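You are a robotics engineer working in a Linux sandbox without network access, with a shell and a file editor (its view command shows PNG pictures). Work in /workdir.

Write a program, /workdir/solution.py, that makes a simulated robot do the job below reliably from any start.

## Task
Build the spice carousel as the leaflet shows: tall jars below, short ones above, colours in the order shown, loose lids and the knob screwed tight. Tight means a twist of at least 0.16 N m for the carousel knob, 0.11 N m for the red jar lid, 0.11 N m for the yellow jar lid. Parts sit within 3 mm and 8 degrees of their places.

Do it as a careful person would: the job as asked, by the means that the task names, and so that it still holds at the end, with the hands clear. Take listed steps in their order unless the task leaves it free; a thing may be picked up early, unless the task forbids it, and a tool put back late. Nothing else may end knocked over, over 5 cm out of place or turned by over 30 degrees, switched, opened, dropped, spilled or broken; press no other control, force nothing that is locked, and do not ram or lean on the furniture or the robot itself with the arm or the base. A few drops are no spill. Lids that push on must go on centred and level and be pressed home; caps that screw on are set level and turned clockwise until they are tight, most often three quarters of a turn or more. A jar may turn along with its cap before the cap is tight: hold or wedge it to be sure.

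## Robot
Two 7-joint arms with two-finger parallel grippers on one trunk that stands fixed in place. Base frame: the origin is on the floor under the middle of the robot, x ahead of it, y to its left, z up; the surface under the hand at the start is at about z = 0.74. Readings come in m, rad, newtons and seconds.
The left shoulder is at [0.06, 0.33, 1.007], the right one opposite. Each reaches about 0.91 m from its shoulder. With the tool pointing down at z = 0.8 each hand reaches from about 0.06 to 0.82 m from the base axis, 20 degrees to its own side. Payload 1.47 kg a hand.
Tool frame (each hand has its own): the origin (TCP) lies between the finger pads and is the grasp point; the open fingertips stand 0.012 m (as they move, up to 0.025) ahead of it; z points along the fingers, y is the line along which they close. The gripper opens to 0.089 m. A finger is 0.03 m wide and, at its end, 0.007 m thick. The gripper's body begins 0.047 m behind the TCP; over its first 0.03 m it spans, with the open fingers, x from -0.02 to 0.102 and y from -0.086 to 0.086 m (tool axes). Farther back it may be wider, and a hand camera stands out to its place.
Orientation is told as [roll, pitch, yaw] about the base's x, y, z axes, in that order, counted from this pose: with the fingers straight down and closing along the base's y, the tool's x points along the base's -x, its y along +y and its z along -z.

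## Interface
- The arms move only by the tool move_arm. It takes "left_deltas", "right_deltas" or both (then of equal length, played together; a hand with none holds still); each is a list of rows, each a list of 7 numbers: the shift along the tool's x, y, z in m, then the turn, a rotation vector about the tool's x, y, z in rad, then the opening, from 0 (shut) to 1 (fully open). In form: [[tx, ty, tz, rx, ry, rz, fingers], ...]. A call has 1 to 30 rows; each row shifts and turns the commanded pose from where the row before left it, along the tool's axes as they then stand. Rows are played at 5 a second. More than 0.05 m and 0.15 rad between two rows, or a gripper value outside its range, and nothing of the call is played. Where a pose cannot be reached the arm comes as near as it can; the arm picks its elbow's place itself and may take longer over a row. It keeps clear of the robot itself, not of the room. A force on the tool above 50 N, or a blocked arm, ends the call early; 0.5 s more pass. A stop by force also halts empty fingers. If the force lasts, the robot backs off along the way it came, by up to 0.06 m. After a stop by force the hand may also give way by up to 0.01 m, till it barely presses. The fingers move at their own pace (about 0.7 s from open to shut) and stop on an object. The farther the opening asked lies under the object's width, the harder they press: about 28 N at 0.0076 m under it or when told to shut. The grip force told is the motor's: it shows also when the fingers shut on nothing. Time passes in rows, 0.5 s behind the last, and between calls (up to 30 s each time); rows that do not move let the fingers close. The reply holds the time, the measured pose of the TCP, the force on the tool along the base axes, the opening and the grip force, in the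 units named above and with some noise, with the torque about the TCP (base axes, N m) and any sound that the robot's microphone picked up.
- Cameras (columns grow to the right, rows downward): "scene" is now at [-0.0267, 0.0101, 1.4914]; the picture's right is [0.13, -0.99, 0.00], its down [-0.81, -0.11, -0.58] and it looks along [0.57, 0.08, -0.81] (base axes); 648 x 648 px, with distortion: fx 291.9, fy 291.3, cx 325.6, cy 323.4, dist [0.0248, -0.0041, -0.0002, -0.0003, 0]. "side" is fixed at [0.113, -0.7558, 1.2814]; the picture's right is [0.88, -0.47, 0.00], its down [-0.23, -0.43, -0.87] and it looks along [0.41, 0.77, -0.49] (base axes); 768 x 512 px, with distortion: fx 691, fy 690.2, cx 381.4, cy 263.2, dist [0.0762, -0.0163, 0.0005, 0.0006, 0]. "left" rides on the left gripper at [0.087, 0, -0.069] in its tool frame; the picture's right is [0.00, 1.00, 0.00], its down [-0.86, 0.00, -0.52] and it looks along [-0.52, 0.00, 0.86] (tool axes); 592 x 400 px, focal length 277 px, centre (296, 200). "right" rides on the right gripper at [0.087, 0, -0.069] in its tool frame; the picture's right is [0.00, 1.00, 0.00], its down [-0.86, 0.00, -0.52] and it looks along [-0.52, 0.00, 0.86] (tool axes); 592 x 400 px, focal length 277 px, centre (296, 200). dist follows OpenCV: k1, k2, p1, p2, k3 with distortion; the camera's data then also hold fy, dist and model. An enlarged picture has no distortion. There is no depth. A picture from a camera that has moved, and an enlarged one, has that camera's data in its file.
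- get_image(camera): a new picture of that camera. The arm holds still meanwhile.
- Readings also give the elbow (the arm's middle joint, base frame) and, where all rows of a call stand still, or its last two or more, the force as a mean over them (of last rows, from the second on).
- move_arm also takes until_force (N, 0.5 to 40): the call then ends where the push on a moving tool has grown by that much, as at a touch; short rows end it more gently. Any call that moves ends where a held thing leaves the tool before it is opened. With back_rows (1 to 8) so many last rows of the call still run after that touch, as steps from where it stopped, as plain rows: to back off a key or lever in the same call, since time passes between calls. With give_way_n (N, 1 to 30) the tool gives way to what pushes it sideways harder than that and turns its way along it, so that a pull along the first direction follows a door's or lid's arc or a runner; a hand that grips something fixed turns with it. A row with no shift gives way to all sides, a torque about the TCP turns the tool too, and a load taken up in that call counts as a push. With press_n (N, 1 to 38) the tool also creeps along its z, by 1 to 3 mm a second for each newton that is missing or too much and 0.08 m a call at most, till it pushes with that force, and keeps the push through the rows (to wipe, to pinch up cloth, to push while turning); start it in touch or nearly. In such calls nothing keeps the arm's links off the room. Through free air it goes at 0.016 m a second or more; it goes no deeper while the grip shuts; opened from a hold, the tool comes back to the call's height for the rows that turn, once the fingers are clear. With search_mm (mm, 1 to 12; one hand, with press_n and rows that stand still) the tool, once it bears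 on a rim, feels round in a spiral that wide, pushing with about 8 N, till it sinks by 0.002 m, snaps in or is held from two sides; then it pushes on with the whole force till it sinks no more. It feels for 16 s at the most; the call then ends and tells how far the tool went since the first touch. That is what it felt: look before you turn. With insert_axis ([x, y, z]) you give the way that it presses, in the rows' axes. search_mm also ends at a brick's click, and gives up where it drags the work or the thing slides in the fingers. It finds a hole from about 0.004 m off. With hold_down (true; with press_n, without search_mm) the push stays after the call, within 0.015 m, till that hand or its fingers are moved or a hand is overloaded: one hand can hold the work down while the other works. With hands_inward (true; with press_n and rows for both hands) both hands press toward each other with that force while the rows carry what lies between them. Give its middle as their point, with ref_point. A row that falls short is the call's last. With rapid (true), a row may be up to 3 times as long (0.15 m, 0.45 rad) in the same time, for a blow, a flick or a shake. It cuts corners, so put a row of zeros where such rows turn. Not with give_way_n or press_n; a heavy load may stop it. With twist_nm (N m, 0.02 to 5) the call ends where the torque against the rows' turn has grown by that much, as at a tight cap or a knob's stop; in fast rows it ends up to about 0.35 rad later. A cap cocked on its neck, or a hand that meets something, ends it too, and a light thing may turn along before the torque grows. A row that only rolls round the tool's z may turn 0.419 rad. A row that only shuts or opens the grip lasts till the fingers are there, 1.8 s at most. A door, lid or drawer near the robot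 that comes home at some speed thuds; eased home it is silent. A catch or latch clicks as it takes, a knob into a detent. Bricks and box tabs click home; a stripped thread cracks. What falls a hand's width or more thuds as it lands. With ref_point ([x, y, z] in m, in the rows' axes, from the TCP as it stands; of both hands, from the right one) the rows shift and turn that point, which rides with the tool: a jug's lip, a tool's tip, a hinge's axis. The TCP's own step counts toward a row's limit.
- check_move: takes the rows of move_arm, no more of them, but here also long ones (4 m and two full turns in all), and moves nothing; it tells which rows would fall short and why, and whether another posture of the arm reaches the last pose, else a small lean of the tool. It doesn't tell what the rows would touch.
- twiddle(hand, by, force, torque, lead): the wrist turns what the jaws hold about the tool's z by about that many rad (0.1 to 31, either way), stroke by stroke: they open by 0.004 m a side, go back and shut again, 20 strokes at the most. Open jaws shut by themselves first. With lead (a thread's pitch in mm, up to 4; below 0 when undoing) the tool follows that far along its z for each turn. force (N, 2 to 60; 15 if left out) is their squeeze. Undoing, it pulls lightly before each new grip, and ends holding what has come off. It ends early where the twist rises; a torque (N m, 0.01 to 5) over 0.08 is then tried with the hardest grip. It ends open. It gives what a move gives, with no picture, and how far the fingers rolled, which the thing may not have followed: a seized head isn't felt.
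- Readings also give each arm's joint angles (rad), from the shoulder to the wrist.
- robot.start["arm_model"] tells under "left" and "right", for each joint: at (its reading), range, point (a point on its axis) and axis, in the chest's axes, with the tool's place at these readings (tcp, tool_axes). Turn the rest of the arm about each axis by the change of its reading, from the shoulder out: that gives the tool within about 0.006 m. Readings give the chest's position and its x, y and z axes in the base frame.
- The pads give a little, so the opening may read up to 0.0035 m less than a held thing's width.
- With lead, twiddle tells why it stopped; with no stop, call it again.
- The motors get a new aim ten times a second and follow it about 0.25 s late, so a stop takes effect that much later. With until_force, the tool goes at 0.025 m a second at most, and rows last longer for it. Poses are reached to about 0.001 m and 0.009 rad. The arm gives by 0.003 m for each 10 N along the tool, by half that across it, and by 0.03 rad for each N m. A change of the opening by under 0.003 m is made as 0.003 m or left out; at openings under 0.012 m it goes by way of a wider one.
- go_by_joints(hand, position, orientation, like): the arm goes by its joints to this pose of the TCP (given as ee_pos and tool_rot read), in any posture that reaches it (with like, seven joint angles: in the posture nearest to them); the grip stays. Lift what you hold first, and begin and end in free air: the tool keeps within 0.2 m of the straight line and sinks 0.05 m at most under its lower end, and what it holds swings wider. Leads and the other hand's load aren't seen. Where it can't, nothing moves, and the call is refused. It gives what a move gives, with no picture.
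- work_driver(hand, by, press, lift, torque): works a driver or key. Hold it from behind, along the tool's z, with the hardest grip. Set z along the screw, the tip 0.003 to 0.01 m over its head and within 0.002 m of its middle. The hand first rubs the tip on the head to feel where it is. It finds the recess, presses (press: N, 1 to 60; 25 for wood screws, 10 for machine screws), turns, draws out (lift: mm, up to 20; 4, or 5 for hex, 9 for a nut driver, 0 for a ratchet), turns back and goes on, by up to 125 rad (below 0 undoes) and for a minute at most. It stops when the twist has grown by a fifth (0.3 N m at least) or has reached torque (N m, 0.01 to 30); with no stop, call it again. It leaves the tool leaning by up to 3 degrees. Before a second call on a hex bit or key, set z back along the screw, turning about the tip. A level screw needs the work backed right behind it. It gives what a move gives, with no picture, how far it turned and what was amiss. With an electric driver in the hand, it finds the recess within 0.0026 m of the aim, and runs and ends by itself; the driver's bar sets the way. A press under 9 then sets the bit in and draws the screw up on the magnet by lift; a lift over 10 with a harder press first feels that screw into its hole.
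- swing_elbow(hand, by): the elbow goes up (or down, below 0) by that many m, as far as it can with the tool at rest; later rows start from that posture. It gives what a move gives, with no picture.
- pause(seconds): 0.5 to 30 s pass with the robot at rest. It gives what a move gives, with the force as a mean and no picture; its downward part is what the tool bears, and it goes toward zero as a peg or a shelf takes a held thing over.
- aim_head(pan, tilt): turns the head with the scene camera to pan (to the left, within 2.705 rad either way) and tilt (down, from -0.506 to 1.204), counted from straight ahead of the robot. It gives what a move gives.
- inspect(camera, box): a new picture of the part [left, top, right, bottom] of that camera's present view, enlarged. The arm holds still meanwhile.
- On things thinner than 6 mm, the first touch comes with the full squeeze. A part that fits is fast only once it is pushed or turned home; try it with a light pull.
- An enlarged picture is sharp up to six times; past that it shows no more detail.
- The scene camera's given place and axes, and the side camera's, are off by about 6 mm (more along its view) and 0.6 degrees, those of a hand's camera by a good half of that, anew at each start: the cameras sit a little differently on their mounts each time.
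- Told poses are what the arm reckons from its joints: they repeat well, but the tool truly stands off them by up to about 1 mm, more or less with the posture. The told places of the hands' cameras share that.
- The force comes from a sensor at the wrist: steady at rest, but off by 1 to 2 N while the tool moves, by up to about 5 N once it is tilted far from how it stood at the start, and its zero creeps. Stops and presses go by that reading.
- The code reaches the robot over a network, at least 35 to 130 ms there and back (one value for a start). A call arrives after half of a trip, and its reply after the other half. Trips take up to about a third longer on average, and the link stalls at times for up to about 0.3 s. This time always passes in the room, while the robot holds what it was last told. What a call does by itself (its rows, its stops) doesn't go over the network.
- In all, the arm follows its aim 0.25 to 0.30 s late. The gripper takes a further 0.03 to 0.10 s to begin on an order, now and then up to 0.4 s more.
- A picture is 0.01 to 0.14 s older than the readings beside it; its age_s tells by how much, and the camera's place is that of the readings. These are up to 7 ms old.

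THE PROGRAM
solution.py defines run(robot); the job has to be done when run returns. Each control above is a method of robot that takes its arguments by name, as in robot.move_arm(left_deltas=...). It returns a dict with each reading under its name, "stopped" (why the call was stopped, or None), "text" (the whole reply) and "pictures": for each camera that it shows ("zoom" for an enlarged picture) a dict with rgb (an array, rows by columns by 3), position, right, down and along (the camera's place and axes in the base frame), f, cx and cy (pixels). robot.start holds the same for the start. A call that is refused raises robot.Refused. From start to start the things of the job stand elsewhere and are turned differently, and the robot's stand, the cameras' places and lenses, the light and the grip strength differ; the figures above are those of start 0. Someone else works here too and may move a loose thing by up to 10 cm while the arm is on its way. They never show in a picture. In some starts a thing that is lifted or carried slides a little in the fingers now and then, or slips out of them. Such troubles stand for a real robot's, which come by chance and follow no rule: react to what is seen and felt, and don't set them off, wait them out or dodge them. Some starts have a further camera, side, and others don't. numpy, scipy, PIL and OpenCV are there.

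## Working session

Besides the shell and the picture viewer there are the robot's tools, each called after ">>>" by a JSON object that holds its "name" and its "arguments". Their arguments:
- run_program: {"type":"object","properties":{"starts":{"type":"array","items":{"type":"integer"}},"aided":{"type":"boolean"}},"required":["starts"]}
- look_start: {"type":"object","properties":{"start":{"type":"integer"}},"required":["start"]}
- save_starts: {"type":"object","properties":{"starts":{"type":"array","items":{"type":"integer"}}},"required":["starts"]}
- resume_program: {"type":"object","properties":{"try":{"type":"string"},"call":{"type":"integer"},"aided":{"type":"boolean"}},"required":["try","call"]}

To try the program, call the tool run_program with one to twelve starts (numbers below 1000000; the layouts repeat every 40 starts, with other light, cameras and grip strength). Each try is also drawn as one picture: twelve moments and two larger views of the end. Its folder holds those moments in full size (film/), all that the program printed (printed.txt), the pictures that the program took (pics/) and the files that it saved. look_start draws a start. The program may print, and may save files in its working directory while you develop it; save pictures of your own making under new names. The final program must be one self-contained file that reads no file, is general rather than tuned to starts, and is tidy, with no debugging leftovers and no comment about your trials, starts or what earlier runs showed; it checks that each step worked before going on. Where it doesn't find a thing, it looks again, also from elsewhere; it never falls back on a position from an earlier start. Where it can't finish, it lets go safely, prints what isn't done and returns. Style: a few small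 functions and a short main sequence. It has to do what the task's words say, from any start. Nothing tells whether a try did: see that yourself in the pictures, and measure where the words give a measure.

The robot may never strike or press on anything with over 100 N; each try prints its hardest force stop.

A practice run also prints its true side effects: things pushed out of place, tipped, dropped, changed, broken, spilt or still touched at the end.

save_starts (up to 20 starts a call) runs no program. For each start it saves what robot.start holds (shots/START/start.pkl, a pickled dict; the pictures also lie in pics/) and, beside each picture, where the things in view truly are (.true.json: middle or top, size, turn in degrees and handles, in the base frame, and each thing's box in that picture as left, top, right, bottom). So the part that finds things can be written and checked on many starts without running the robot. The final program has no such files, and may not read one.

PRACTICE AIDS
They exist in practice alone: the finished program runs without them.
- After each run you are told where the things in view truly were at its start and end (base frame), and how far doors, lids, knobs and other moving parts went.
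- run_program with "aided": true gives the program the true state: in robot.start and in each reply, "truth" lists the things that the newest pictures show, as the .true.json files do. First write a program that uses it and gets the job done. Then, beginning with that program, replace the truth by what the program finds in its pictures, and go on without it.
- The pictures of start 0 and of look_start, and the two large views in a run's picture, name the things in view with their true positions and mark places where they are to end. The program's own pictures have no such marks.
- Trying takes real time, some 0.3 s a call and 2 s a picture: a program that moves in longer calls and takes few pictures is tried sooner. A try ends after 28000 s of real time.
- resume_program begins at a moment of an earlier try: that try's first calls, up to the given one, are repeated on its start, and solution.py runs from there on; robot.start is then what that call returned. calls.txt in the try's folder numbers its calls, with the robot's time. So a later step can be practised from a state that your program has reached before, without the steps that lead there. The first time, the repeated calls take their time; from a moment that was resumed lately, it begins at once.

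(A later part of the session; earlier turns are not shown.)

```bash
cd /workdir; cat dev/p4.py; cat dev/tail.py
```

```text
# ---------------------------------------------------------------- the job

ROD_TOP = 0.171
HEIGHTS = {"ring": 0.018, "lower tray": 0.026, "sleeve": 0.056, "upper tray": 0.126, "knob": 0.156}   # over the foot's underside
THREADS = {"lid": (0.003, 0.003), "knob": (0.00125, 0.0075)}       # pitch, and depth from set on to seated
TIGHT = 0.26
TRIES = 4


def sits_at(thing, place):
    return np.linalg.norm(thing.p - place) < 0.005 and thing.tilt < 0.15


def install(bench, thing, seat, fall=0.0):
    """Brings a part to its seat in the carousel, lets go, and checks that it sits there."""
    if not sits_at(thing, seat.ghost(thing).p - fall * UP):
        release(bench, arm := bring(bench, thing, seat))
        view = arm.look()
        if thing.is_jar:
            check_carousel(bench, [view])
        thing.place(seat.ghost(thing).p - fall * UP, seat.base.R if thing.is_jar else thing.R)
        if abs(refit(bench, thing, [view])) > 0.005 or not sits_at(thing, seat.ghost(thing).p - fall * UP):
            raise Trouble(f"the {thing} doesn't sit in its place")
    thing.place(seat.ghost(thing).p - fall * UP, seat.base.R if thing.is_jar else thing.R)
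    bench.loose.remove(thing)
    bench.built.append(thing)


def thread_on(bench, part, height):
    """Puts a part on the rod. The ring slides down the last bit, since the rod leaves the hand no room there."""
    fall = 0.019 * (part.kind == "ring")
    seat = Seat(bench.foot, (height + fall) * UP, ROD_TOP - height - fall, holds=1 if part.kind == "ring" else 2)
    install(bench, part, seat, fall)


def pocket(tray, jar):
    return Seat(tray, POCKET_CIRCLE * level(COLOURS.index(jar.colour) * np.pi / 3) + 0.005 * UP)


def ways_round(bench, tray, angle):
    """Ways to swing a jar, and with it the tray, by this angle."""
    near, around, found = bench.obstacles(), bench.obstacles(without=[tray, *tray.riders]), []
    for jar, arm in product(tray.riders, bench.arms):
        for hold in HOLDS[jar.kind][:4]:
            key = arm, hold, jar, round(3 * bearing(jar.p - tray.p))
            for start in stances(arm, hold, jar, hold.width + 0.009, near):
                poses = [swung(start.pose, tray.p, angle * t) for t in (1, 0.5)]
                cost, blockers = around.judge(arm, poses, hold.width)
                cost += start.cost + arm.strain(raised(poses[0], 0.05)) + 0.2 * arm.is_parked + 2 * bench.tried[key]
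                found += [(cost, key, start.pose)] * int(cost < np.inf and not blockers + start.blockers)
    return sorted(found, key=lambda way: way[0])


def turn_tray(bench, tray, angle, within):
    """Turns a tray on the rod by swinging one of its jars round."""
    goal = bearing(tray.R[:, 0]) + angle
    for _ in range(9):
        rest = wrap(goal - bearing(tray.R[:, 0]))
        if abs(rest) < within:
            return
        steps = [rest / np.ceil(abs(rest) / most) for most in (1.35, 0.6)]
        step, options = next(((s, options) for s in steps if (options := ways_round(bench, tray, s))), (0, []))
        if not options:
            break
        _, bench.plan, pose = options[0]
        arm, hold, jar, _ = bench.plan
        log("turn", round(step, 3), "by", jar, arm.name, HOLDS[jar.kind].index(hold))  #D
        check_carousel(bench, [hover(bench, arm, pose)], jar)
        path = [swung(pose, tray.p, step * t) for t in (0, 0.5, 1)]
        insist(arm.reaches([*path, raised(path[2], 0.05)]))
        straddle(arm, jar, hold.like(jar, pose), hold.width + 0.008)
        arm.grip(hold.width)
        arm.play(arc(arm.pose, tray.p, step + 0.015 * np.sign(step)))
        tray.place(tray.p, rot(step * UP) @ tray.R)
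        release(bench, arm)
        check_carousel(bench, [arm.look()])
    raise Trouble("the tray doesn't turn as it should")


def turn_to_front(tray, point, side):
    """The turn that brings a point of the tray to face the shoulder on this side."""
    return wrap(bearing([0.06, 0.2 * np.sign(side), 0] - tray.p) - bearing(point - tray.p))


def cost_to_bring(bench, thing, seat):
    return min([way.cost for way in ways(bench, thing, seat)], default=np.inf)


def add_jar(bench, tray, jars):
    """Stands the handiest of the jars in its pocket, and turns the tray first if no pocket is in easy reach."""
    def seated(jar):
        return sits_at(jar, pocket(tray, jar).ghost(jar).p)

    def turn(jar):
        return turn_to_front(tray, pocket(tray, jar).ghost(jar).p, jar.p[1])

    waiting = [jar for jar in jars if jar in bench.loose]
    if not tray.riders and not any(map(seated, waiting)):     # any pocket will do for the first
        sixths = round(turn(min(waiting, key=lambda jar: jar.tilt)) / (np.pi / 3))
        tray.place(tray.p, tray.R @ rot(sixths * np.pi / 3 * UP))
    costs = {jar: -1 if seated(jar) else cost_to_bring(bench, jar, pocket(tray, jar)) for jar in waiting}
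    jar = min(waiting, key=costs.get)
    log("costs", *(f"{j.colour} {c:.2f}" for j, c in costs.items()))  #D
    if costs[jar] > 1.5 and tray.riders:
        jar = min(waiting, key=lambda jar: abs(turn(jar)))
        turn_tray(bench, tray, turn(jar), 0.4)
    install(bench, jar, pocket(tray, jar))
    tray.riders.append(jar)


def check_jars(bench, tray, jars):
    """Looks whether all jars still stand in the tray, and puts back those that don't."""
    resurvey(bench)
    while len(tray.riders) < len(jars):
        add_jar(bench, tray, jars)


def set_lid(bench, tray, jar, lid):
    """Sets a lid level on its jar."""
    seat = Seat(jar, (jar.shape.height - 0.009) * UP)
    if cost_to_bring(bench, lid, seat) > 1.0:
        turn_tray(bench, tray, turn_to_front(tray, jar.p, lid.p[1]), 0.4)
    release(bench, arm := bring(bench, lid, seat))
    lid.place(seat.ghost(lid).p, jar.R)
    view, others = arm.look(), [t for t in bench.built if t is not jar]
    shares = [fit([t.moved(t.p, t.R)], [view], BUILT_IN, others)[0] for t in (lid, jar)]
    log("   lid on?", np.round(np.array(shares) / bench.typical, 2))  #D
    if shares[0] < max(0.45 * bench.typical, shares[1]):
        raise Trouble(f"the lid doesn't sit on the {jar}")
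    jar.kind = jar.kind.split()[-1]
    bench.loose.remove(lid)


def stroke_start(arm, thing, start, width):
    """Takes the open fingers round a lid or knob to where a stroke starts, as deep as it has gone by now."""
    pitch, depth = THREADS[thing.kind]
    arm.opening, pose = width + 0.005, raised(start, -np.clip(thing.turned / (2 * np.pi) * pitch, 0, depth))
    arm.play([arm.pose] + arc(arm.pose, thing.p, wrap(heading_of(pose[1]) - heading_of(arm.pose[1])), step=0.14))
    arm.settle_at(pose, 0.0007)
    arm.opening = 0.0


def screw(arm, thing, start, sweep, width):
    """Turns a lid or knob clockwise till it is tight: in whole strokes while it runs freely, then bit by bit."""
    pitch, depth = THREADS[thing.kind]
    lead, twist, snug = pitch / (2 * np.pi), 0.0, False
    while twist < TIGHT:
        if thing.turned * lead > depth + 0.004:
            thing.turned = 0.0
            raise Trouble(f"the {thing} doesn't come tight")
        stroke_start(arm, thing, start, width)
        if snug:
            idle = arm.twist(thing.p)
            for k in range(int(sweep / 0.03)):
                arm.play([arm.pose, swung(arm.pose, thing.p, -0.03)])
                twist = arm.twist(thing.p) - idle
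                log("     step", round(twist, 3), arm["ft_force"]) if thing.kind == "knob" and twist > 0.1 else 0  #D
                if twist >= TIGHT or twist < 0.05 and k >= 2:
                    break
            snug = twist > 0.05
        else:
            snug = arm.play([arm.pose] + arc(arm.pose, thing.p, -sweep, -sweep * lead, 0.11), expect_stop=True, twist_nm=0.12)
        arm.check_grip(width)
        thing.turned += wrap(heading_of(start[1]) - heading_of(arm.pose[1]))
        if snug or abs(arm["ft_force"]).max() > 5: log("   stroke", round(thing.turned, 2), snug, round(twist, 3), arm["ft_force"], arm.gap, round(arm.pose[0][2], 4))  #D
    log("tight after", round(thing.turned, 2))  #D
    if thing.turned * lead < depth - 0.0013:
        while thing.turned > -1:
            stroke_start(arm, thing, swung(start, thing.p, -sweep), width)
            arm.play([arm.pose] + arc(arm.pose, thing.p, sweep, sweep * lead))
            thing.turned -= sweep
        thing.turned = 0.0
        raise Trouble(f"the {thing} was cocked on its thread")
    arm.fingers(width + 0.005)


def gather_crew(bench, tray, jar, lid):
    """Chooses how the two hands will work on a jar's lid, clears their room and turns the jar to them."""
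    for _ in range(5):
        obstacles = bench.obstacles(without=[tray, *tray.riders])
        if not (options := crews(bench.arms, tray, jar, lid_on(jar, lid), obstacles, bench.tried)):
            break
        crew = options[0]
        log("crew", round(crew.cost, 2), crew.turner.name, "turn", round(crew.turn, 2), "hold", HOLDS["lid"].index(crew.hold), "sweep", round(crew.sweep, 2), *crew.blockers)  #D
        if not crew.blockers:
            turn_tray(bench, tray, crew.turn, 0.06)
            return crew
        set_aside(bench, crew.blockers[0], None, [hand_skin(backed_off(crew.steady, d), OPEN) for d in (0, 0.05, 0.1)])
    raise Trouble(f"no way for two hands to work on the {jar}")


def lid_on(jar, lid):
    """The lid, placed as it is set on the jar."""
    lid.place(jar.at(jar.shape.height - 0.0095), jar.R)
    return lid


def steady(bench, crew, jar):
    """Takes hold of a jar from the side, as it stands in its pocket."""
    arm, planned = crew.holder, crew.steady
    grip = min(STEADYING[jar.kind], key=lambda g: np.linalg.norm(g.R[:, 2] - planned[1][2]))
    arm.opening = 0.06
    bench.approach(arm, backed_off(grip.like(jar, planned), 0.11))
    insist(arm.reaches([grip.like(jar, planned)]))
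    arm.settle_at(backed_off(grip.like(jar, planned), 0.05), 0.001)
    seen, across = jar.moved(jar.p, jar.R), arm.pose[1][:, 1]
    share = fit([seen], [arm.look()], BUILT_IN, [t for t in bench.things if t is not jar])[0]
    log("   steady sees", round(share / bench.typical, 2), (seen.p - jar.p) * 1000, seen.R[:2, 2])  #D
    if share < 0.45 * bench.typical:
        raise Trouble(f"the {jar} isn't where it should be")
    pose = shifted(grip.like(jar, planned), (seen.middle - jar.middle) @ across * across)
    arm.opening = 0.053
    arm.settle_at(backed_off(pose, 0.03), 0.0007)
    if arm.touch(pose):
        raise Trouble(f"the hand met something on its way to the {jar}")
    arm.settle_at(pose)
    arm.fingers(0.0)
    for _ in range(4):
        if arm.gap > 0.045:                                   # it has closed on the pocket's rim
            arm.fingers(0.054)
            arm.settle_at(pose := raised(pose, 0.001))
            arm.fingers(0.0)
    log("   steadied", arm.gap, arm["ft_force"], arm.pose[0])  #D
    arm.check_grip(0.042)


def screw_lid(bench, tray, jar, lid):
    """Screws a jar's lid tight, while the other hand holds the jar."""
    crew = gather_crew(bench, tray, jar, lid)
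    turner, holder, bench.plan = crew.turner, crew.holder, crew.key
    bench.park(turner)
    try:
        steady(bench, crew, jar)
        turner.opening = OPEN
        bench.approach(turner, bench.clear_above(turner, raised(crew.start, 0.04)))
        check_carousel(bench, [turner.look()], jar)
        start = crew.hold.like(lid_on(jar, lid), crew.start)
        insist(turner.reaches([start, swung(start, lid.p, -crew.sweep)]))
        straddle(turner, lid, start, 0.048)
        screw(turner, lid, start, crew.sweep, 0.043)
    finally:
        if not turner.is_parked:
            release(bench, turner)
            bench.park(turner)
        if np.linalg.norm(holder.pose[0] - jar.middle) < 0.08:
            holder.fingers(0.05)
            holder.go(backed_off(holder.pose, 0.11))
    check_carousel(bench, [holder.look()], jar)
    bench.park(holder)


def side_view(bench):
    """A picture of the whole carousel from the front."""
    bench.plan = arm = min(bench.arms, key=lambda arm: arm.is_parked + 2 * bench.tried[arm])
    heading = bearing(bench.foot.p - arm.shoulder)
    return hover(bench, arm, (bench.foot.p - 0.16 * level(heading), attitude(heading, 1.3)), 0.2)


def align(bench, lower, upper):
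    """Turns the upper tray till each colour stands over its own."""
    for _ in range(5):
        view = side_view(bench)
        for tray in (lower, upper):
            refit(bench, tray, [view])
        offset = wrap(bearing(lower.R[:, 0]) - bearing(upper.R[:, 0]))
        log("offset", round(offset, 3))  #D
        if abs(offset) < 0.025:
            return
        turn_tray(bench, upper, offset, 0.02)
    raise Trouble("the trays don't stay in line")


def set_knob(bench, knob):
    """Sets the knob on the rod and starts its thread."""
    arm = bring(bench, knob, Seat(bench.foot, (HEIGHTS["knob"] + 0.0075) * UP, 0.0075, holds=3))
    arm.play(arc(arm.pose, bench.foot.p, -0.3))
    release(bench, arm)
    bench.loose.remove(knob)
    bench.built.append(knob)


def screw_knob(bench, knob):
    """Screws the knob tight, in strokes as long as the arm allows."""
    obstacles, options = bench.obstacles(without=[knob]), []
    for key in product(bench.arms, HOLDS["knob"][:3]):
        arm, hold = key
        poses = [hold.tool(knob, spin) for spin in SPINS]
        costs = [obstacles.judge(arm, [raised(pose, h) for h in (0, -0.008)], 0.04)[0] + arm.strain(raised(pose, 0.04)) for pose in poses]
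        cost, k, sweep = best_stroke(np.array(costs) / 8, (3, 6, 9, 11)[:max(4 - int(bench.tried[key]), 1)])
        options.append((cost + 0.02 * (arm.is_parked + bench.tried[key]), key, poses[k], sweep))
    cost, bench.plan, start, sweep = min(options, key=lambda option: option[0])
    if cost == np.inf:
        raise Trouble("no way to turn the knob")
    arm, hold = bench.plan
    log("knob", arm.name, HOLDS["knob"].index(hold), sweep)  #D
    check_carousel(bench, [hover(bench, arm, start, 0.04)])
    knob.place(knob.p, np.eye(3))
    start = hold.like(knob, start)
    insist(arm.reaches([swung(start, knob.p, -sweep * t) for t in (0, 0.3, 0.6, 1, 0.6, 0.3, 0)]))
    straddle(arm, knob, start, hold.width + 0.01)
    screw(arm, knob, start, sweep, hold.width)
    release(bench, arm)


def let_go(bench):
    """Puts back what a hand still holds, and takes both hands out of the way."""
    for arm in sorted(bench.arms, key=lambda arm: arm.load is not None):
        if arm.load and arm.gap > arm.hold.width - 0.005:
            arm.go(bench.clear_above(arm, arm.pose))
            bench.travel(arm, raised(arm.origin, 0.03))
            arm.touch(arm.origin)
        if arm.load or not arm.is_parked:
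            release(bench, arm)
        bench.park(arm)


def attempt(bench, step, *parts):
    """Does a step. If something goes wrong, it clears the hands, looks over the table and starts afresh."""
    troubles, upset = 0, False
    for _ in range(6 * TRIES):
        try:
            if upset or any(arm.load for arm in bench.arms):
                let_go(bench)
            if upset:
                resurvey(bench)
            upset, bench.plan = False, None
            step(bench, *parts)
            return True
        except Replan:
            log("Replan")  #D
            bench.tried[bench.plan] += 1
        except Trouble as trouble:
            print(f"Trouble: {trouble}")
            bench.tried[bench.plan] += 0.4
            troubles, upset, bench.plan = troubles + 1, True, None
            if troubles == TRIES:
                break
    return False


def kit():
    """The loose parts that the leaflet lists."""
    return ([Thing(kind, "wood") for kind in ("knob", "tray", "tray")] + [Thing("ring", "white"), Thing("sleeve", "white")]
            + [Thing("lid", colour) for colour in ("yellow", "red", "red")]
            + [Thing("open tall" if colour in ("red", "yellow") else "tall", colour) for colour in COLOURS]
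            + [Thing("open short" if colour == "red" else "short", colour) for colour in COLOURS])


def leaflet_steps(bench):
    """The steps in the leaflet's order: each a name, a function and its parts."""
    def parts(name):
        return sorted((t for t in bench.loose if name in str(t)), key=lambda t: -t.p[1])

    def lid_steps(name, tray, lid):
        jar, = parts(name)
        return [(f"{jar.colour} lid of the {name.split()[-1]} jar", step, tray, jar, lid) for step in (set_lid, screw_lid)]

    lower_tray, upper_tray = parts("tray")
    return [("glide ring", thread_on, *parts("ring"), HEIGHTS["ring"]),
            ("lower tray", thread_on, lower_tray, HEIGHTS["lower tray"]),
            *[("tall jars", add_jar, lower_tray, parts("tall"))] * 6,
            *lid_steps("yellow open tall", lower_tray, *parts("yellow lid")),
            *lid_steps("red open tall", lower_tray, parts("red lid")[0]),
            ("tall jars", check_jars, lower_tray, parts("tall")),
            ("sleeve", thread_on, *parts("sleeve"), HEIGHTS["sleeve"]),
            ("upper tray", thread_on, upper_tray, HEIGHTS["upper tray"]),
            *[("short jars", add_jar, upper_tray, parts("short"))] * 6,
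            *lid_steps("red open short", upper_tray, parts("red lid")[1]),
            ("short jars", check_jars, upper_tray, parts("short")),
            ("colours over each other", align, lower_tray, upper_tray),
            ("knob", set_knob, *parts("knob")),
            ("knob", screw_knob, *parts("knob")),
            ("last check of the colours", align, lower_tray, upper_tray)]


def run(robot):
    bench = Bench(robot, Thing("foot", "wood"), kit())
    try:
        survey(bench)
    except Trouble as trouble:
        return print(f"Not done: nothing is built, since {trouble}")
    steps = leaflet_steps(bench)
    while steps and attempt(bench, *steps[0][1:]):
        steps.pop(0)
    attempt(bench, let_go)
    if steps:
        print("Not done:", ", ".join(dict.fromkeys(name for name, *_ in steps)))
import pickle, time, base64, zlib
np.set_printoptions(suppress=True, linewidth=200, precision=4)
RESUME = None
STOP_AT = 99
DEV = dict(calls=0, pics=[], t0=time.time(), all=None)
def log(*a):
    print(f"[{DEV['calls']}/{len(DEV['pics']) - 1}]", *[np.round(x, 1) if isinstance(x, np.ndarray) and x.size == 3 and abs(x).max() > 1.6 else x for x in a], flush=True)
def note(arm, reply, swing=None):
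    if swing is not None and (abs(arm['joint angles'] - arm.posture(swing)).max() > 0.9 or np.linalg.norm(arm.pose[0] - swing[0]) > 0.004): log('   swung', arm.name, arm['joint angles'].round(1), np.round(arm.posture(swing), 1), ((arm.pose[0] - swing[0]) * 1000).round())
    extra = [l[:200] for l in reply['text'].split('\n') if not l.startswith(('clock', 'left_', 'right_', 'chest', 'head pan', 'left joints', 'right joints', 'stopped'))]
    extra = [l for l in extra if l.strip() and 'until_force' not in l and 'twist' not in l]
    open('joints.txt', 'a').write(f"{DEV['calls']} " + ' '.join(f'{x:.3f}' for n in ('left', 'right') for k in ('joint angles', 'ee_pos', 'tool_rot', 'elbow') for x in reply[f'{n}_{k}']) + f" {arm.name == 'right':d} {int(any('other arm' in l for l in extra))}\n")
    extra = [l[l.find('(row'):] if 'out of reach' in l else l for l in extra]
    if extra: print('   !', DEV['calls'], arm.name, extra)
def keep(arm, view, picture):
    DEV['pics'].append((DEV['calls'], arm.name, view.tool_p, view.tool_R, view.gap, {k: picture[k] for k in ('f', 'cx', 'cy')}, arm.camera.mount.copy(), arm.camera.mat.copy()))
    pickle.dump(DEV['pics'], open('pics.pkl', 'wb'))
class Counted:
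    def __init__(self, robot): self.r = robot; self.start = robot.start; self.Refused = robot.Refused
    def __getattr__(self, name):
        def call(**kw):
            DEV['calls'] += 1
            return getattr(self.r, name)(**kw)
        return call
def dump(bench):
    A = DEV['all']
    return dict(calls=DEV['calls'], things=[(t.kind, t.colour, t.p.tolist(), t.R.tolist(), [A.index(r) for r in t.riders]) for t in A],
                loose=[A.index(t) for t in bench.loose], built=[A.index(t) for t in bench.built], typical=float(bench.typical),
                leaflet=bench.leaflet.tolist(), edge=float(bench.clutter[0, 1]), area=bench.area.tolist(), readings={k: v for k, v in bench.arms[0].readings.items() if k.startswith(('left_', 'right_'))},
                arms=[(a.camera.mount.tolist(), a.camera.mat.tolist(), a.opening) for a in bench.arms])
def restore(bench, S):
    A = DEV['all']
    for t, (kind, colour, p, R, riders) in zip(A, S['things']):
        t.kind, t.p, t.R, t.riders = kind, np.array(p), np.array(R), [A[i] for i in riders]
    bench.loose, bench.built, bench.typical = [A[i] for i in S['loose']], [A[i] for i in S['built']], S['typical']
    bench.leaflet, bench.area = np.array(S['leaflet']), np.float32(S['area'])
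    bench.clutter = np.mgrid[0.3:0.9:0.012, 0:0.25:0.012, 0:1].reshape(3, -1).T + [0, S['edge'], MAT + 0.04]
    bench.arms[0].readings.update(S['readings']); DEV['calls'] = S['calls']
    for a, (m, c, o) in zip(bench.arms, S['arms']): a.camera.mount, a.camera.mat, a.opening = np.array(m), np.array(c), o
def begin(robot, S):
    bench = Bench(Counted(robot), Thing("foot", "wood"), kit()); DEV['all'] = bench.things
    if S: restore(bench, S['first'])
    else: survey(bench)
    first, steps = dump(bench), leaflet_steps(bench)
    if S: restore(bench, S)
    return bench, first, steps
def run(robot):
    import io, contextlib, traceback, sys
    class Tee:
        def __init__(s, o): s.o, s.t = o, []
        def write(s, x): s.t.append(x); open('log.txt', 'a').write(x)
        def flush(s): pass
    sys.stdout = tee = Tee(sys.stdout)
    i, end = -1, 'DONE'
    try:
        bench, first, steps = begin(robot, RESUME)
        for i, (name, *step) in enumerate(steps):
            if RESUME and i < RESUME['step'] or i >= STOP_AT: continue
            print(f"== {i} {name} call {DEV['calls']} clock {bench.arms[0].readings.get('clock')} real {time.time() - DEV['t0']:.0f}")
            pickle.dump(dict(dump(bench), step=i, first=first), open(f'state{i}.pkl', 'wb'))
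            if not attempt(bench, *step):
                end = f'FAILED {i} {name}'; break
        attempt(bench, let_go)
        pickle.dump(dict(dump(bench), step=99, first=first), open('state99.pkl', 'wb'))
    except Exception:
        traceback.print_exc(file=sys.stdout); end = f'CRASH {i}'
    text = ''.join(tee.t); sys.stdout = tee.o
    end += f" troubles {text.count('Trouble:')} resurveys {text.count('resurvey')}"; print(end); open('log.txt', 'a').write(end + '\n')
```

>>> {"name": "run_program", "arguments": {"starts": [20,21,22,23,25,26,28,30,32,35,37,38]}}

```text
start 20: the program ran to its end; ended at 1940 s after 1274 calls; force stops 2, the hardest at 50 N; side effects: none; picture: runs/038_start20/film.png
truly, at the start (base frame, m): carousel foot middle [0.665, 0.047, 0.831], turned -90.0 degrees; glide ring middle [0.535, 0.086, 0.75], turned -90.0 degrees; spacer sleeve middle [0.526, -0.011, 0.781], turned -119.0 degrees; carousel tray middle [0.68, 0.314, 0.761], turned 84.0 degrees; paprika jar middle [0.543, 0.215, 0.787], turned 52.0 degrees; cumin jar middle [0.472, 0.133, 0.787], turned 145.0 degrees; oregano jar middle [0.498, 0.337, 0.788], turned 53.0 degrees; salt jar middle [0.52, 0.512, 0.782], turned -151.0 degrees; pepper jar middle [0.409, 0.444, 0.788], turned -27.0 degrees; garlic jar middle [0.417, 0.268, 0.788], turned 101.0 degrees; carousel tray middle [0.677, -0.168, 0.761], turned -90.0 degrees; chili jar middle [0.532, -0.107, 0.772], turned -17.0 degrees; turmeric jar middle [0.431, -0.275, 0.773], turned 43.0 degrees; coriander jar middle [0.636, -0.329, 0.773], turned -173.0 degrees; thyme jar middle [0.535, -0.409, 0.77], turned 85.0 degrees; cloves jar middle [0.457, -0.194, 0.773], turned 132.0 degrees
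truly, at the end (base frame, m): carousel foot middle [0.665, 0.047, 0.831], turned -90.0 degrees; glide ring middle [0.665, 0.047, 0.768], turned -70.0 degrees; spacer sleeve middle [0.665, 0.047, 0.837], turned -145.0 degrees; carousel tray middle [0.666, 0.046, 0.787], turned -26.0 degrees; paprika jar middle [0.608, 0.043, 0.818], turned 2.0 degrees; cumin jar middle [0.642, -0.007, 0.818], turned 80.0 degrees; oregano jar middle [0.7, -0.002, 0.819], turned -100.0 degrees; salt jar middle [0.724, 0.051, 0.819], turned 15.0 degrees; pepper jar middle [0.691, 0.099, 0.819], turned -157.0 degrees; garlic jar middle [0.634, 0.094, 0.819], turned -8.0 degrees; carousel tray middle [0.665, 0.047, 0.887], turned 155.0 degrees; chili jar middle [0.607, 0.042, 0.903], turned -153.0 degrees; turmeric jar middle [0.639, -0.005, 0.904], turned -66.0 degrees; coriander jar middle [0.699, -0.001, 0.904], turned 79.0 degrees; thyme jar middle [0.723, 0.052, 0.904], turned 119.0 degrees; cloves jar middle [0.69, 0.098, 0.904], turned 23.0 degrees
DONE troubles 2 resurveys 4

start 21: the program ran to its end; ended at 1927 s after 1223 calls; force stops 0; side effects: none; picture: runs/038_start21/film.png
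truly, at the start (base frame, m): carousel foot middle [0.64, 0.007, 0.831], turned -92.0 degrees; glide ring middle [0.578, 0.349, 0.75], turned 104.0 degrees; spacer sleeve middle [0.408, 0.032, 0.781], turned -6.0 degrees; carousel tray middle [0.657, 0.222, 0.761], turned -92.0 degrees; paprika jar middle [0.515, 0.167, 0.787], turned -117.0 degrees; cumin jar middle [0.488, 0.411, 0.787], turned 172.0 degrees; oregano jar middle [0.643, 0.356, 0.788], turned -110.0 degrees; salt jar middle [0.428, 0.399, 0.788], turned 88.0 degrees; pepper jar middle [0.411, 0.173, 0.788], turned -48.0 degrees; garlic jar middle [0.393, 0.29, 0.788], turned 121.0 degrees; carousel tray middle [0.643, -0.208, 0.761], turned -92.0 degrees; chili jar middle [0.504, -0.189, 0.772], turned 93.0 degrees; turmeric jar middle [0.56, -0.395, 0.773], turned 163.0 degrees; coriander jar middle [0.402, -0.173, 0.773], turned 42.0 degrees; thyme jar middle [0.464, -0.411, 0.773], turned -15.0 degrees; cloves jar middle [0.378, -0.264, 0.773], turned 128.0 degrees
truly, at the end (base frame, m): carousel foot middle [0.64, 0.007, 0.831], turned -92.0 degrees; glide ring middle [0.64, 0.007, 0.768], turned 164.0 degrees; spacer sleeve middle [0.64, 0.007, 0.837], turned -26.0 degrees; carousel tray middle [0.64, 0.007, 0.787], turned -178.0 degrees; paprika jar middle [0.59, -0.023, 0.818], turned -139.0 degrees; cumin jar middle [0.641, -0.052, 0.818], turned -105.0 degrees; oregano jar middle [0.69, -0.019, 0.819], turned 128.0 degrees; salt jar middle [0.688, 0.038, 0.819], turned -1.0 degrees; pepper jar middle [0.638, 0.065, 0.819], turned -129.0 degrees; garlic jar middle [0.589, 0.033, 0.819], turned 28.0 degrees; carousel tray middle [0.64, 0.007, 0.887], turned 62.0 degrees; chili jar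 middle [0.591, -0.024, 0.903], turned -123.0 degrees; turmeric jar middle [0.643, -0.05, 0.904], turned 3.0 degrees; coriander jar middle [0.691, -0.021, 0.904], turned -147.0 degrees; thyme jar middle [0.689, 0.039, 0.904], turned -157.0 degrees; cloves jar middle [0.639, 0.066, 0.904], turned -62.0 degrees
DONE troubles 1 resurveys 4

start 22: the program ran to its end; ended at 1740 s after 1103 calls; force stops 0; side effects: none; picture: runs/038_start22/film.png
truly, at the start (base frame, m): carousel foot middle [0.643, -0.02, 0.831], turned -5.0 degrees; glide ring middle [0.496, -0.094, 0.75], turned 122.0 degrees; spacer sleeve middle [0.375, -0.135, 0.781], turned 87.0 degrees; carousel tray middle [0.658, 0.186, 0.761], turned 20.0 degrees; paprika jar middle [0.581, 0.341, 0.787], turned 85.0 degrees; cumin jar middle [0.5, 0.22, 0.787], turned 99.0 degrees; oregano jar middle [0.38, 0.042, 0.788], turned -126.0 degrees; salt jar middle [0.395, 0.23, 0.788], turned -131.0 degrees; pepper jar middle [0.482, 0.153, 0.788], turned -9.0 degrees; garlic jar middle [0.404, 0.323, 0.788], turned 102.0 degrees; carousel tray middle [0.657, -0.263, 0.761], turned -87.0 degrees; chili jar middle [0.506, -0.247, 0.772], turned -89.0 degrees; turmeric jar middle [0.416, -0.384, 0.773], turned -81.0 degrees; coriander jar middle [0.512, -0.176, 0.773], turned -114.0 degrees; thyme jar middle [0.602, -0.444, 0.773], turned 1.0 degrees; cloves jar middle [0.444, -0.289, 0.773], turned 175.0 degrees
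truly, at the end (base frame, m): carousel foot middle [0.642, -0.02, 0.831], turned -5.0 degrees; glide ring middle [0.642, -0.021, 0.768], turned 168.0 degrees; spacer sleeve middle [0.642, -0.021, 0.837], turned 87.0 degrees; carousel tray middle [0.642, -0.02, 0.787], turned 120.0 degrees; paprika jar middle [0.592, 0.008, 0.818], turned 143.0 degrees; cumin jar middle [0.592, -0.049, 0.818], turned 166.0 degrees; oregano jar middle [0.643, -0.078, 0.819], turned 10.0 degrees; salt jar middle [0.693, -0.05, 0.819], turned -41.0 degrees; pepper jar middle [0.692, 0.009, 0.819], turned 23.0 degrees; garlic jar middle [0.642, 0.037, 0.819], turned -116.0 degrees; carousel tray middle [0.643, -0.02, 0.887], turned -121.0 degrees; chili jar middle [0.594, 0.011, 0.903], turned -131.0 degrees; turmeric jar middle [0.592, -0.047, 0.904], turned -105.0 degrees; coriander jar middle [0.642, -0.077, 0.904], turned -173.0 degrees; thyme jar middle [0.693, -0.048, 0.904], turned -64.0 degrees; cloves jar middle [0.693, 0.01, 0.904], turned 170.0 degrees
DONE troubles 1 resurveys 4

start 23: the program ran to its end; ended at 2365 s after 1422 calls; force stops 0; side effects: none; picture: runs/038_start23/film.png
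truly, at the start (base frame, m): carousel foot middle [0.801, 0.057, 0.831], turned 153.0 degrees; glide ring middle [0.659, 0.106, 0.75], turned -93.0 degrees; spacer sleeve middle [0.641, -0.24, 0.781], turned 60.0 degrees; carousel tray middle [0.807, 0.274, 0.761], turned -93.0 degrees; paprika jar middle [0.68, 0.384, 0.787], turned 41.0 degrees; cumin jar middle [0.58, 0.407, 0.787], turned -53.0 degrees; oregano jar middle [0.766, 0.41, 0.788], turned -174.0 degrees; salt jar middle [0.717, 0.477, 0.788], turned -73.0 degrees; pepper jar middle [0.573, 0.282, 0.788], turned 38.0 degrees; garlic jar middle [0.679, 0.277, 0.788], turned 49.0 degrees; carousel tray middle [0.779, -0.264, 0.761], turned -103.0 degrees; chili jar middle [0.647, -0.134, 0.772], turned 92.0 degrees; turmeric jar middle [0.56, -0.104, 0.773], turned 81.0 degrees; coriander jar middle [0.553, -0.216, 0.773], turned -97.0 degrees; thyme jar middle [0.639, -0.294, 0.773], turned 92.0 degrees; cloves jar middle [0.601, 0.089, 0.773], turned 84.0 degrees
truly, at the end (base frame, m): carousel foot middle [0.802, 0.057, 0.831], turned 153.0 degrees; glide ring middle [0.802, 0.056, 0.768], turned -142.0 degrees; spacer sleeve middle [0.802, 0.057, 0.837], turned 83.0 degrees; carousel tray middle [0.802, 0.057, 0.787], turned 31.0 degrees; paprika jar middle [0.745, 0.057, 0.818], turned 136.0 degrees; cumin jar middle [0.774, 0.007, 0.818], turned 44.0 degrees; oregano jar middle [0.831, 0.006, 0.819], turned -61.0 degrees; salt jar middle [0.86, 0.056, 0.819], turned -3.0 degrees; pepper jar middle [0.83, 0.107, 0.819], turned -73.0 degrees; garlic jar middle [0.774, 0.107, 0.819], turned -58.0 degrees; carousel tray middle [0.802, 0.057, 0.887], turned -179.0 degrees; chili jar middle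 [0.752, 0.028, 0.903], turned -58.0 degrees; turmeric jar middle [0.802, -0.001, 0.904], turned 149.0 degrees; coriander jar middle [0.853, 0.027, 0.904], turned -147.0 degrees; thyme jar middle [0.852, 0.085, 0.904], turned -13.0 degrees; cloves jar middle [0.802, 0.115, 0.904], turned -1.0 degrees
FAILED 23 short jars troubles 5 resurveys 7

start 25: the program ran to its end; ended at 1906 s after 1248 calls; force stops 0; side effects: none; picture: runs/038_start25/film.png
truly, at the start (base frame, m): carousel foot middle [0.696, -0.076, 0.831], turned -92.0 degrees; glide ring middle [0.706, 0.256, 0.75], turned 178.0 degrees; spacer sleeve middle [0.519, -0.144, 0.781], turned 150.0 degrees; carousel tray middle [0.711, 0.139, 0.761], turned -92.0 degrees; paprika jar middle [0.581, 0.178, 0.787], turned 58.0 degrees; cumin jar middle [0.439, -0.107, 0.787], turned 172.0 degrees; oregano jar middle [0.486, 0.32, 0.788], turned 21.0 degrees; salt jar middle [0.625, 0.324, 0.788], turned 12.0 degrees; pepper jar middle [0.482, 0.042, 0.788], turned 123.0 degrees; garlic jar middle [0.495, 0.113, 0.788], turned -6.0 degrees; carousel tray middle [0.7, -0.291, 0.761], turned -92.0 degrees; chili jar middle [0.631, -0.466, 0.772], turned -80.0 degrees; turmeric jar middle [0.47, -0.412, 0.773], turned -88.0 degrees; coriander jar middle [0.523, -0.266, 0.773], turned 22.0 degrees; thyme jar middle [0.555, -0.456, 0.773], turned 70.0 degrees; cloves jar middle [0.442, -0.286, 0.773], turned -145.0 degrees
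truly, at the end (base frame, m): carousel foot middle [0.695, -0.076, 0.831], turned -92.0 degrees; glide ring middle [0.695, -0.077, 0.768], turned 119.0 degrees; spacer sleeve middle [0.695, -0.076, 0.837], turned 153.0 degrees; carousel tray middle [0.695, -0.077, 0.787], turned -60.0 degrees; paprika jar middle [0.645, -0.048, 0.818], turned 75.0 degrees; cumin jar middle [0.645, -0.105, 0.818], turned 180.0 degrees; oregano jar middle [0.696, -0.135, 0.819], turned 29.0 degrees; salt jar middle [0.746, -0.105, 0.819], turned 163.0 degrees; pepper jar middle [0.745, -0.048, 0.819], turned -170.0 degrees; garlic jar middle [0.579, 0.055, 0.767], turned 47.0 degrees; carousel tray middle [0.695, -0.076, 0.887], turned 0.0 degrees; chili jar middle [0.645, -0.048, 0.903], turned 34.0 degrees; turmeric jar middle [0.645, -0.105, 0.904], turned 31.0 degrees; coriander jar middle [0.695, -0.133, 0.904], turned 117.0 degrees; thyme jar middle [0.746, -0.104, 0.904], turned -132.0 degrees; cloves jar middle [0.746, -0.047, 0.904], turned -61.0 degrees
DONE troubles 1 resurveys 3

start 26: the program ran to its end; ended at 2025 s after 1303 calls; force stops 0; side effects: none; picture: runs/038_start26/film.png
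truly, at the start (base frame, m): carousel foot middle [0.747, -0.101, 0.831], turned -90.0 degrees; glide ring middle [0.519, 0.044, 0.75], turned -70.0 degrees; spacer sleeve middle [0.627, -0.352, 0.781], turned -160.0 degrees; carousel tray middle [0.806, 0.131, 0.761], turned 157.0 degrees; paprika jar middle [0.625, 0.042, 0.787], turned 18.0 degrees; cumin jar middle [0.491, 0.236, 0.787], turned 128.0 degrees; oregano jar middle [0.555, 0.268, 0.788], turned 92.0 degrees; salt jar middle [0.658, 0.317, 0.788], turned 70.0 degrees; pepper jar middle [0.492, -0.235, 0.788], turned -93.0 degrees; garlic jar middle [0.571, 0.13, 0.788], turned -112.0 degrees; carousel tray middle [0.755, -0.316, 0.761], turned -90.0 degrees; chili jar middle [0.581, -0.259, 0.772], turned 114.0 degrees; turmeric jar middle [0.517, -0.439, 0.773], turned 177.0 degrees; coriander jar middle [0.606, -0.187, 0.773], turned -97.0 degrees; thyme jar middle [0.517, -0.504, 0.773], turned -109.0 degrees; cloves jar middle [0.71, -0.458, 0.773], turned 102.0 degrees
truly, at the end (base frame, m): carousel foot middle [0.747, -0.101, 0.831], turned -90.0 degrees; glide ring middle [0.747, -0.1, 0.768], turned 19.0 degrees; spacer sleeve middle [0.747, -0.101, 0.837], turned -136.0 degrees; carousel tray middle [0.747, -0.101, 0.787], turned 2.0 degrees; paprika jar middle [0.695, -0.073, 0.818], turned -145.0 degrees; cumin jar middle [0.698, -0.133, 0.818], turned -17.0 degrees; oregano jar middle [0.75, -0.16, 0.819], turned -168.0 degrees; salt jar middle [0.799, -0.128, 0.819], turned -107.0 degrees; pepper jar middle [0.796, -0.07, 0.819], turned 131.0 degrees; garlic jar middle [0.745, -0.043, 0.819], turned 92.0 degrees; carousel tray middle [0.747, -0.101, 0.887], turned 1.0 degrees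; chili jar middle [0.696, -0.074, 0.903], turned -164.0 degrees; turmeric jar middle [0.697, -0.13, 0.904], turned -79.0 degrees; coriander jar middle [0.749, -0.159, 0.904], turned -21.0 degrees; thyme jar middle [0.798, -0.128, 0.904], turned -8.0 degrees; cloves jar middle [0.797, -0.07, 0.904], turned -162.0 degrees
DONE troubles 0 resurveys 5

start 28: the program ran to its end; ended at 2337 s after 1586 calls; force stops 0; side effects: none; picture: runs/038_start28/film.png
truly, at the start (base frame, m): carousel foot middle [0.774, -0.008, 0.831], turned -90.0 degrees; glide ring middle [0.644, 0.032, 0.75], turned -90.0 degrees; spacer sleeve middle [0.625, 0.092, 0.781], turned -157.0 degrees; carousel tray middle [0.855, 0.205, 0.761], turned 130.0 degrees; paprika jar middle [0.639, 0.339, 0.787], turned 95.0 degrees; cumin jar middle [0.651, 0.15, 0.787], turned -161.0 degrees; oregano jar middle [0.562, 0.37, 0.788], turned 20.0 degrees; salt jar middle [0.739, 0.388, 0.788], turned 20.0 degrees; pepper jar middle [0.54, 0.145, 0.788], turned -132.0 degrees; garlic jar middle [0.529, 0.242, 0.788], turned -170.0 degrees; carousel tray middle [0.785, -0.222, 0.761], turned -90.0 degrees; chili jar middle [0.577, -0.311, 0.772], turned -178.0 degrees; turmeric jar middle [0.573, -0.245, 0.773], turned -160.0 degrees; coriander jar middle [0.53, -0.153, 0.773], turned 117.0 degrees; thyme jar middle [0.677, -0.398, 0.773], turned -35.0 degrees; cloves jar middle [0.657, -0.285, 0.773], turned 118.0 degrees
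truly, at the end (base frame, m): carousel foot middle [0.774, -0.008, 0.831], turned -90.0 degrees; glide ring middle [0.775, -0.008, 0.768], turned -177.0 degrees; spacer sleeve middle [0.774, -0.008, 0.837], turned -144.0 degrees; carousel tray middle [0.775, -0.008, 0.787], turned -103.0 degrees; paprika jar middle [0.718, 0.005, 0.818], turned 180.0 degrees; cumin jar middle [0.736, -0.051, 0.818], turned -81.0 degrees; oregano jar middle [0.791, -0.063, 0.819], turned 117.0 degrees; salt jar middle [0.831, -0.022, 0.819], turned 163.0 degrees; pepper jar middle [0.815, 0.033, 0.819], turned -26.0 degrees; garlic jar middle [0.758, 0.047, 0.819], turned 124.0 degrees; carousel tray middle [0.774, -0.008, 0.887], turned -41.0 degrees; chili jar middle [0.718, 0.004, 0.903], turned -121.0 degrees; turmeric jar middle [0.735, -0.051, 0.904], turned -121.0 degrees; coriander jar middle [0.792, -0.064, 0.904], turned 143.0 degrees; thyme jar middle [0.831, -0.021, 0.904], turned 19.0 degrees; cloves jar middle [0.812, 0.034, 0.904], turned 150.0 degrees
DONE troubles 0 resurveys 3

start 30: the program ran to its end; ended at 1777 s after 1141 calls; force stops 0; side effects: none; picture: runs/038_start30/film.png
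truly, at the start (base frame, m): carousel foot middle [0.735, 0.087, 0.831], turned -54.0 degrees; glide ring middle [0.592, 0.122, 0.75], turned -89.0 degrees; spacer sleeve middle [0.704, 0.237, 0.781], turned 87.0 degrees; carousel tray middle [0.767, 0.382, 0.761], turned 50.0 degrees; paprika jar middle [0.542, 0.409, 0.787], turned 154.0 degrees; cumin jar middle [0.49, 0.477, 0.787], turned 9.0 degrees; oregano jar middle [0.475, 0.388, 0.788], turned -179.0 degrees; salt jar middle [0.564, 0.519, 0.788], turned -27.0 degrees; pepper jar middle [0.58, 0.257, 0.788], turned 8.0 degrees; garlic jar middle [0.509, 0.321, 0.788], turned 133.0 degrees; carousel tray middle [0.736, -0.13, 0.761], turned -89.0 degrees; chili jar middle [0.524, -0.247, 0.772], turned 166.0 degrees; turmeric jar middle [0.591, -0.221, 0.773], turned 90.0 degrees; coriander jar middle [0.491, -0.154, 0.773], turned 75.0 degrees; thyme jar middle [0.615, -0.308, 0.773], turned -106.0 degrees; cloves jar middle [0.515, -0.318, 0.773], turned 80.0 degrees
truly, at the end (base frame, m): carousel foot middle [0.734, 0.087, 0.831], turned -54.0 degrees; glide ring middle [0.735, 0.087, 0.768], turned 65.0 degrees; spacer sleeve middle [0.734, 0.086, 0.837], turned 77.0 degrees; carousel tray middle [0.734, 0.087, 0.787], turned -13.0 degrees; paprika jar middle [0.679, 0.07, 0.818], turned 132.0 degrees; cumin jar middle [0.722, 0.03, 0.818], turned -27.0 degrees; oregano jar middle [0.778, 0.048, 0.819], turned -49.0 degrees; salt jar middle [0.789, 0.104, 0.819], turned -120.0 degrees; pepper jar middle [0.747, 0.143, 0.819], turned -72.0 degrees; garlic jar middle [0.692, 0.127, 0.819], turned 61.0 degrees; carousel tray middle [0.734, 0.087, 0.887], turned -73.0 degrees; chili jar middle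 [0.679, 0.069, 0.903], turned -175.0 degrees; turmeric jar middle [0.72, 0.031, 0.904], turned 106.0 degrees; coriander jar middle [0.776, 0.048, 0.904], turned 68.0 degrees; thyme jar middle [0.79, 0.104, 0.904], turned -97.0 degrees; cloves jar middle [0.747, 0.144, 0.904], turned 150.0 degrees
DONE troubles 0 resurveys 2

start 32: the program ran to its end; ended at 2148 s after 1468 calls; force stops 0; side effects: none; picture: runs/038_start32/film.png
truly, at the start (base frame, m): carousel foot middle [0.691, -0.043, 0.831], turned -87.0 degrees; glide ring middle [0.475, 0.026, 0.75], turned -67.0 degrees; spacer sleeve middle [0.537, -0.092, 0.781], turned 148.0 degrees; carousel tray middle [0.69, 0.173, 0.761], turned -87.0 degrees; paprika jar middle [0.531, 0.233, 0.787], turned 169.0 degrees; cumin jar middle [0.536, 0.126, 0.787], turned 4.0 degrees; oregano jar middle [0.625, 0.348, 0.788], turned -29.0 degrees; salt jar middle [0.54, 0.342, 0.788], turned 108.0 degrees; pepper jar middle [0.433, 0.118, 0.788], turned 86.0 degrees; garlic jar middle [0.466, 0.345, 0.788], turned 40.0 degrees; carousel tray middle [0.719, -0.275, 0.761], turned 91.0 degrees; chili jar middle [0.572, -0.249, 0.772], turned 98.0 degrees; turmeric jar middle [0.459, -0.375, 0.773], turned 69.0 degrees; coriander jar middle [0.568, -0.169, 0.773], turned -114.0 degrees; thyme jar middle [0.639, -0.434, 0.773], turned 157.0 degrees; cloves jar middle [0.474, -0.286, 0.773], turned 180.0 degrees
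truly, at the end (base frame, m): carousel foot middle [0.692, -0.042, 0.831], turned -87.0 degrees; glide ring middle [0.692, -0.042, 0.768], turned -30.0 degrees; spacer sleeve middle [0.692, -0.043, 0.837], turned 159.0 degrees; carousel tray middle [0.693, -0.043, 0.787], turned 64.0 degrees; paprika jar middle [0.641, -0.018, 0.818], turned -1.0 degrees; cumin jar middle [0.645, -0.075, 0.818], turned 151.0 degrees; oregano jar middle [0.698, -0.101, 0.819], turned 89.0 degrees; salt jar middle [0.746, -0.067, 0.819], turned -105.0 degrees; pepper jar middle [0.741, -0.011, 0.819], turned -141.0 degrees; garlic jar middle [0.689, 0.015, 0.819], turned -129.0 degrees; carousel tray middle [0.693, -0.042, 0.887], turned -116.0 degrees; chili jar middle [0.641, -0.017, 0.903], turned -72.0 degrees; turmeric jar middle [0.645, -0.076, 0.904], turned -117.0 degrees; coriander jar middle [0.697, -0.1, 0.904], turned 39.0 degrees; thyme jar middle [0.745, -0.066, 0.904], turned -39.0 degrees; cloves jar middle [0.741, -0.011, 0.904], turned -5.0 degrees
DONE troubles 0 resurveys 2

start 35: the program ran to its end; ended at 1806 s after 1126 calls; force stops 0; side effects: none; picture: runs/038_start35/film.png
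truly, at the start (base frame, m): carousel foot middle [0.739, -0.054, 0.831], turned 75.0 degrees; glide ring middle [0.6, -0.067, 0.75], turned -87.0 degrees; spacer sleeve middle [0.605, -0.147, 0.781], turned -87.0 degrees; carousel tray middle [0.751, 0.202, 0.761], turned -114.0 degrees; paprika jar middle [0.564, 0.239, 0.787], turned 40.0 degrees; cumin jar middle [0.6, -0.005, 0.787], turned -21.0 degrees; oregano jar middle [0.493, 0.309, 0.788], turned 110.0 degrees; salt jar middle [0.46, 0.228, 0.788], turned 37.0 degrees; pepper jar middle [0.476, -0.136, 0.788], turned 162.0 degrees; garlic jar middle [0.513, 0.159, 0.788], turned -106.0 degrees; carousel tray middle [0.754, -0.314, 0.761], turned -87.0 degrees; chili jar middle [0.613, -0.306, 0.772], turned 98.0 degrees; turmeric jar middle [0.6, -0.428, 0.773], turned 59.0 degrees; coriander jar middle [0.609, -0.227, 0.773], turned -114.0 degrees; thyme jar middle [0.697, -0.48, 0.773], turned 135.0 degrees; cloves jar middle [0.495, -0.476, 0.773], turned -40.0 degrees
truly, at the end (base frame, m): carousel foot middle [0.738, -0.054, 0.831], turned 75.0 degrees; glide ring middle [0.738, -0.054, 0.768], turned -77.0 degrees; spacer sleeve middle [0.739, -0.054, 0.837], turned -80.0 degrees; carousel tray middle [0.738, -0.054, 0.787], turned 118.0 degrees; paprika jar middle [0.689, -0.024, 0.818], turned -46.0 degrees; cumin jar middle [0.688, -0.082, 0.818], turned -92.0 degrees; oregano jar middle [0.737, -0.112, 0.819], turned -11.0 degrees; salt jar middle [0.788, -0.085, 0.819], turned -63.0 degrees; pepper jar middle [0.789, -0.027, 0.819], turned 63.0 degrees; garlic jar middle [0.74, 0.004, 0.819], turned -173.0 degrees; carousel tray middle [0.738, -0.053, 0.887], turned -1.0 degrees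; chili jar middle [0.689, -0.023, 0.903], turned -174.0 degrees; turmeric jar middle [0.689, -0.082, 0.904], turned 106.0 degrees; coriander jar middle [0.737, -0.111, 0.904], turned -33.0 degrees; thyme jar middle [0.789, -0.082, 0.904], turned -171.0 degrees; cloves jar middle [0.789, -0.025, 0.904], turned 50.0 degrees
DONE troubles 0 resurveys 3

start 37: the program ran to its end; ended at 2237 s after 1436 calls; force stops 0; side effects: none; picture: runs/038_start37/film.png
truly, at the start (base frame, m): carousel foot middle [0.697, -0.041, 0.831], turned -92.0 degrees; glide ring middle [0.568, 0.005, 0.75], turned -92.0 degrees; spacer sleeve middle [0.535, -0.078, 0.781], turned 41.0 degrees; carousel tray middle [0.715, 0.21, 0.761], turned 89.0 degrees; paprika jar middle [0.549, 0.218, 0.787], turned 5.0 degrees; cumin jar middle [0.577, 0.145, 0.787], turned -24.0 degrees; oregano jar middle [0.492, 0.377, 0.788], turned -46.0 degrees; salt jar middle [0.577, 0.354, 0.788], turned -72.0 degrees; pepper jar middle [0.48, 0.134, 0.788], turned 6.0 degrees; garlic jar middle [0.471, 0.243, 0.788], turned 119.0 degrees; carousel tray middle [0.698, -0.256, 0.761], turned -92.0 degrees; chili jar middle [0.56, -0.268, 0.772], turned -79.0 degrees; turmeric jar middle [0.426, -0.374, 0.773], turned -94.0 degrees; coriander jar middle [0.517, -0.197, 0.773], turned -131.0 degrees; thyme jar middle [0.493, -0.449, 0.773], turned 134.0 degrees; cloves jar middle [0.491, -0.266, 0.773], turned -85.0 degrees
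truly, at the end (base frame, m): carousel foot middle [0.696, -0.041, 0.831], turned -92.0 degrees; glide ring middle [0.697, -0.041, 0.768], turned 45.0 degrees; spacer sleeve middle [0.697, -0.041, 0.837], turned 69.0 degrees; carousel tray middle [0.697, -0.041, 0.787], turned -176.0 degrees; paprika jar middle [0.645, -0.017, 0.818], turned 78.0 degrees; cumin jar middle [0.649, -0.074, 0.818], turned 36.0 degrees; oregano jar middle [0.701, -0.098, 0.819], turned -7.0 degrees; salt jar middle [0.749, -0.066, 0.819], turned 30.0 degrees; pepper jar middle [0.745, -0.009, 0.819], turned 108.0 degrees; garlic jar middle [0.693, 0.017, 0.819], turned 109.0 degrees; carousel tray middle [0.696, -0.041, 0.887], turned 3.0 degrees; chili jar middle [0.644, -0.015, 0.903], turned 19.0 degrees; turmeric jar middle [0.647, -0.073, 0.904], turned 20.0 degrees; coriander jar middle [0.698, -0.099, 0.904], turned -38.0 degrees; thyme jar middle [0.746, -0.066, 0.904], turned -74.0 degrees; cloves jar middle [0.743, -0.009, 0.904], turned -15.0 degrees
DONE troubles 5 resurveys 7

start 38: the program ran to its end; ended at 1744 s after 1079 calls; force stops 0; side effects: none; picture: runs/038_start38/film.png
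truly, at the start (base frame, m): carousel foot middle [0.665, -0.027, 0.831], turned -89.0 degrees; glide ring middle [0.508, -0.031, 0.75], turned -100.0 degrees; spacer sleeve middle [0.619, 0.145, 0.781], turned 130.0 degrees; carousel tray middle [0.7, 0.297, 0.761], turned -158.0 degrees; paprika jar middle [0.466, 0.292, 0.787], turned 150.0 degrees; cumin jar middle [0.426, 0.363, 0.787], turned 25.0 degrees; oregano jar middle [0.53, 0.32, 0.788], turned -4.0 degrees; salt jar middle [0.55, 0.383, 0.788], turned -105.0 degrees; pepper jar middle [0.49, 0.139, 0.788], turned 101.0 degrees; garlic jar middle [0.407, 0.157, 0.788], turned -23.0 degrees; carousel tray middle [0.679, -0.242, 0.761], turned -89.0 degrees; chili jar middle [0.525, -0.218, 0.772], turned 108.0 degrees; turmeric jar middle [0.664, -0.385, 0.773], turned 180.0 degrees; coriander jar middle [0.556, -0.316, 0.773], turned 93.0 degrees; thyme jar middle [0.585, -0.397, 0.773], turned -59.0 degrees; cloves jar middle [0.426, -0.337, 0.773], turned -81.0 degrees
truly, at the end (base frame, m): carousel foot middle [0.665, -0.027, 0.831], turned -89.0 degrees; glide ring middle [0.666, -0.027, 0.768], turned -161.0 degrees; spacer sleeve middle [0.666, -0.028, 0.837], turned 136.0 degrees; carousel tray middle [0.665, -0.028, 0.787], turned 63.0 degrees; paprika jar middle [0.614, -0.001, 0.818], turned 53.0 degrees; cumin jar middle [0.616, -0.06, 0.818], turned 158.0 degrees; oregano jar middle [0.669, -0.086, 0.819], turned 164.0 degrees; salt jar middle [0.717, -0.054, 0.819], turned 56.0 degrees; pepper jar middle [0.714, 0.004, 0.819], turned -23.0 degrees; garlic jar middle [0.662, 0.029, 0.819], turned -148.0 degrees; carousel tray middle [0.665, -0.028, 0.887], turned 1.0 degrees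; chili jar middle [0.613, 0.0, 0.903], turned -156.0 degrees; turmeric jar middle [0.616, -0.058, 0.904], turned -38.0 degrees; coriander jar middle [0.666, -0.086, 0.904], turned 177.0 degrees; thyme jar middle [0.716, -0.055, 0.904], turned 88.0 degrees; cloves jar middle [0.715, 0.002, 0.904], turned 10.0 degrees
DONE troubles 0 resurveys 3
```

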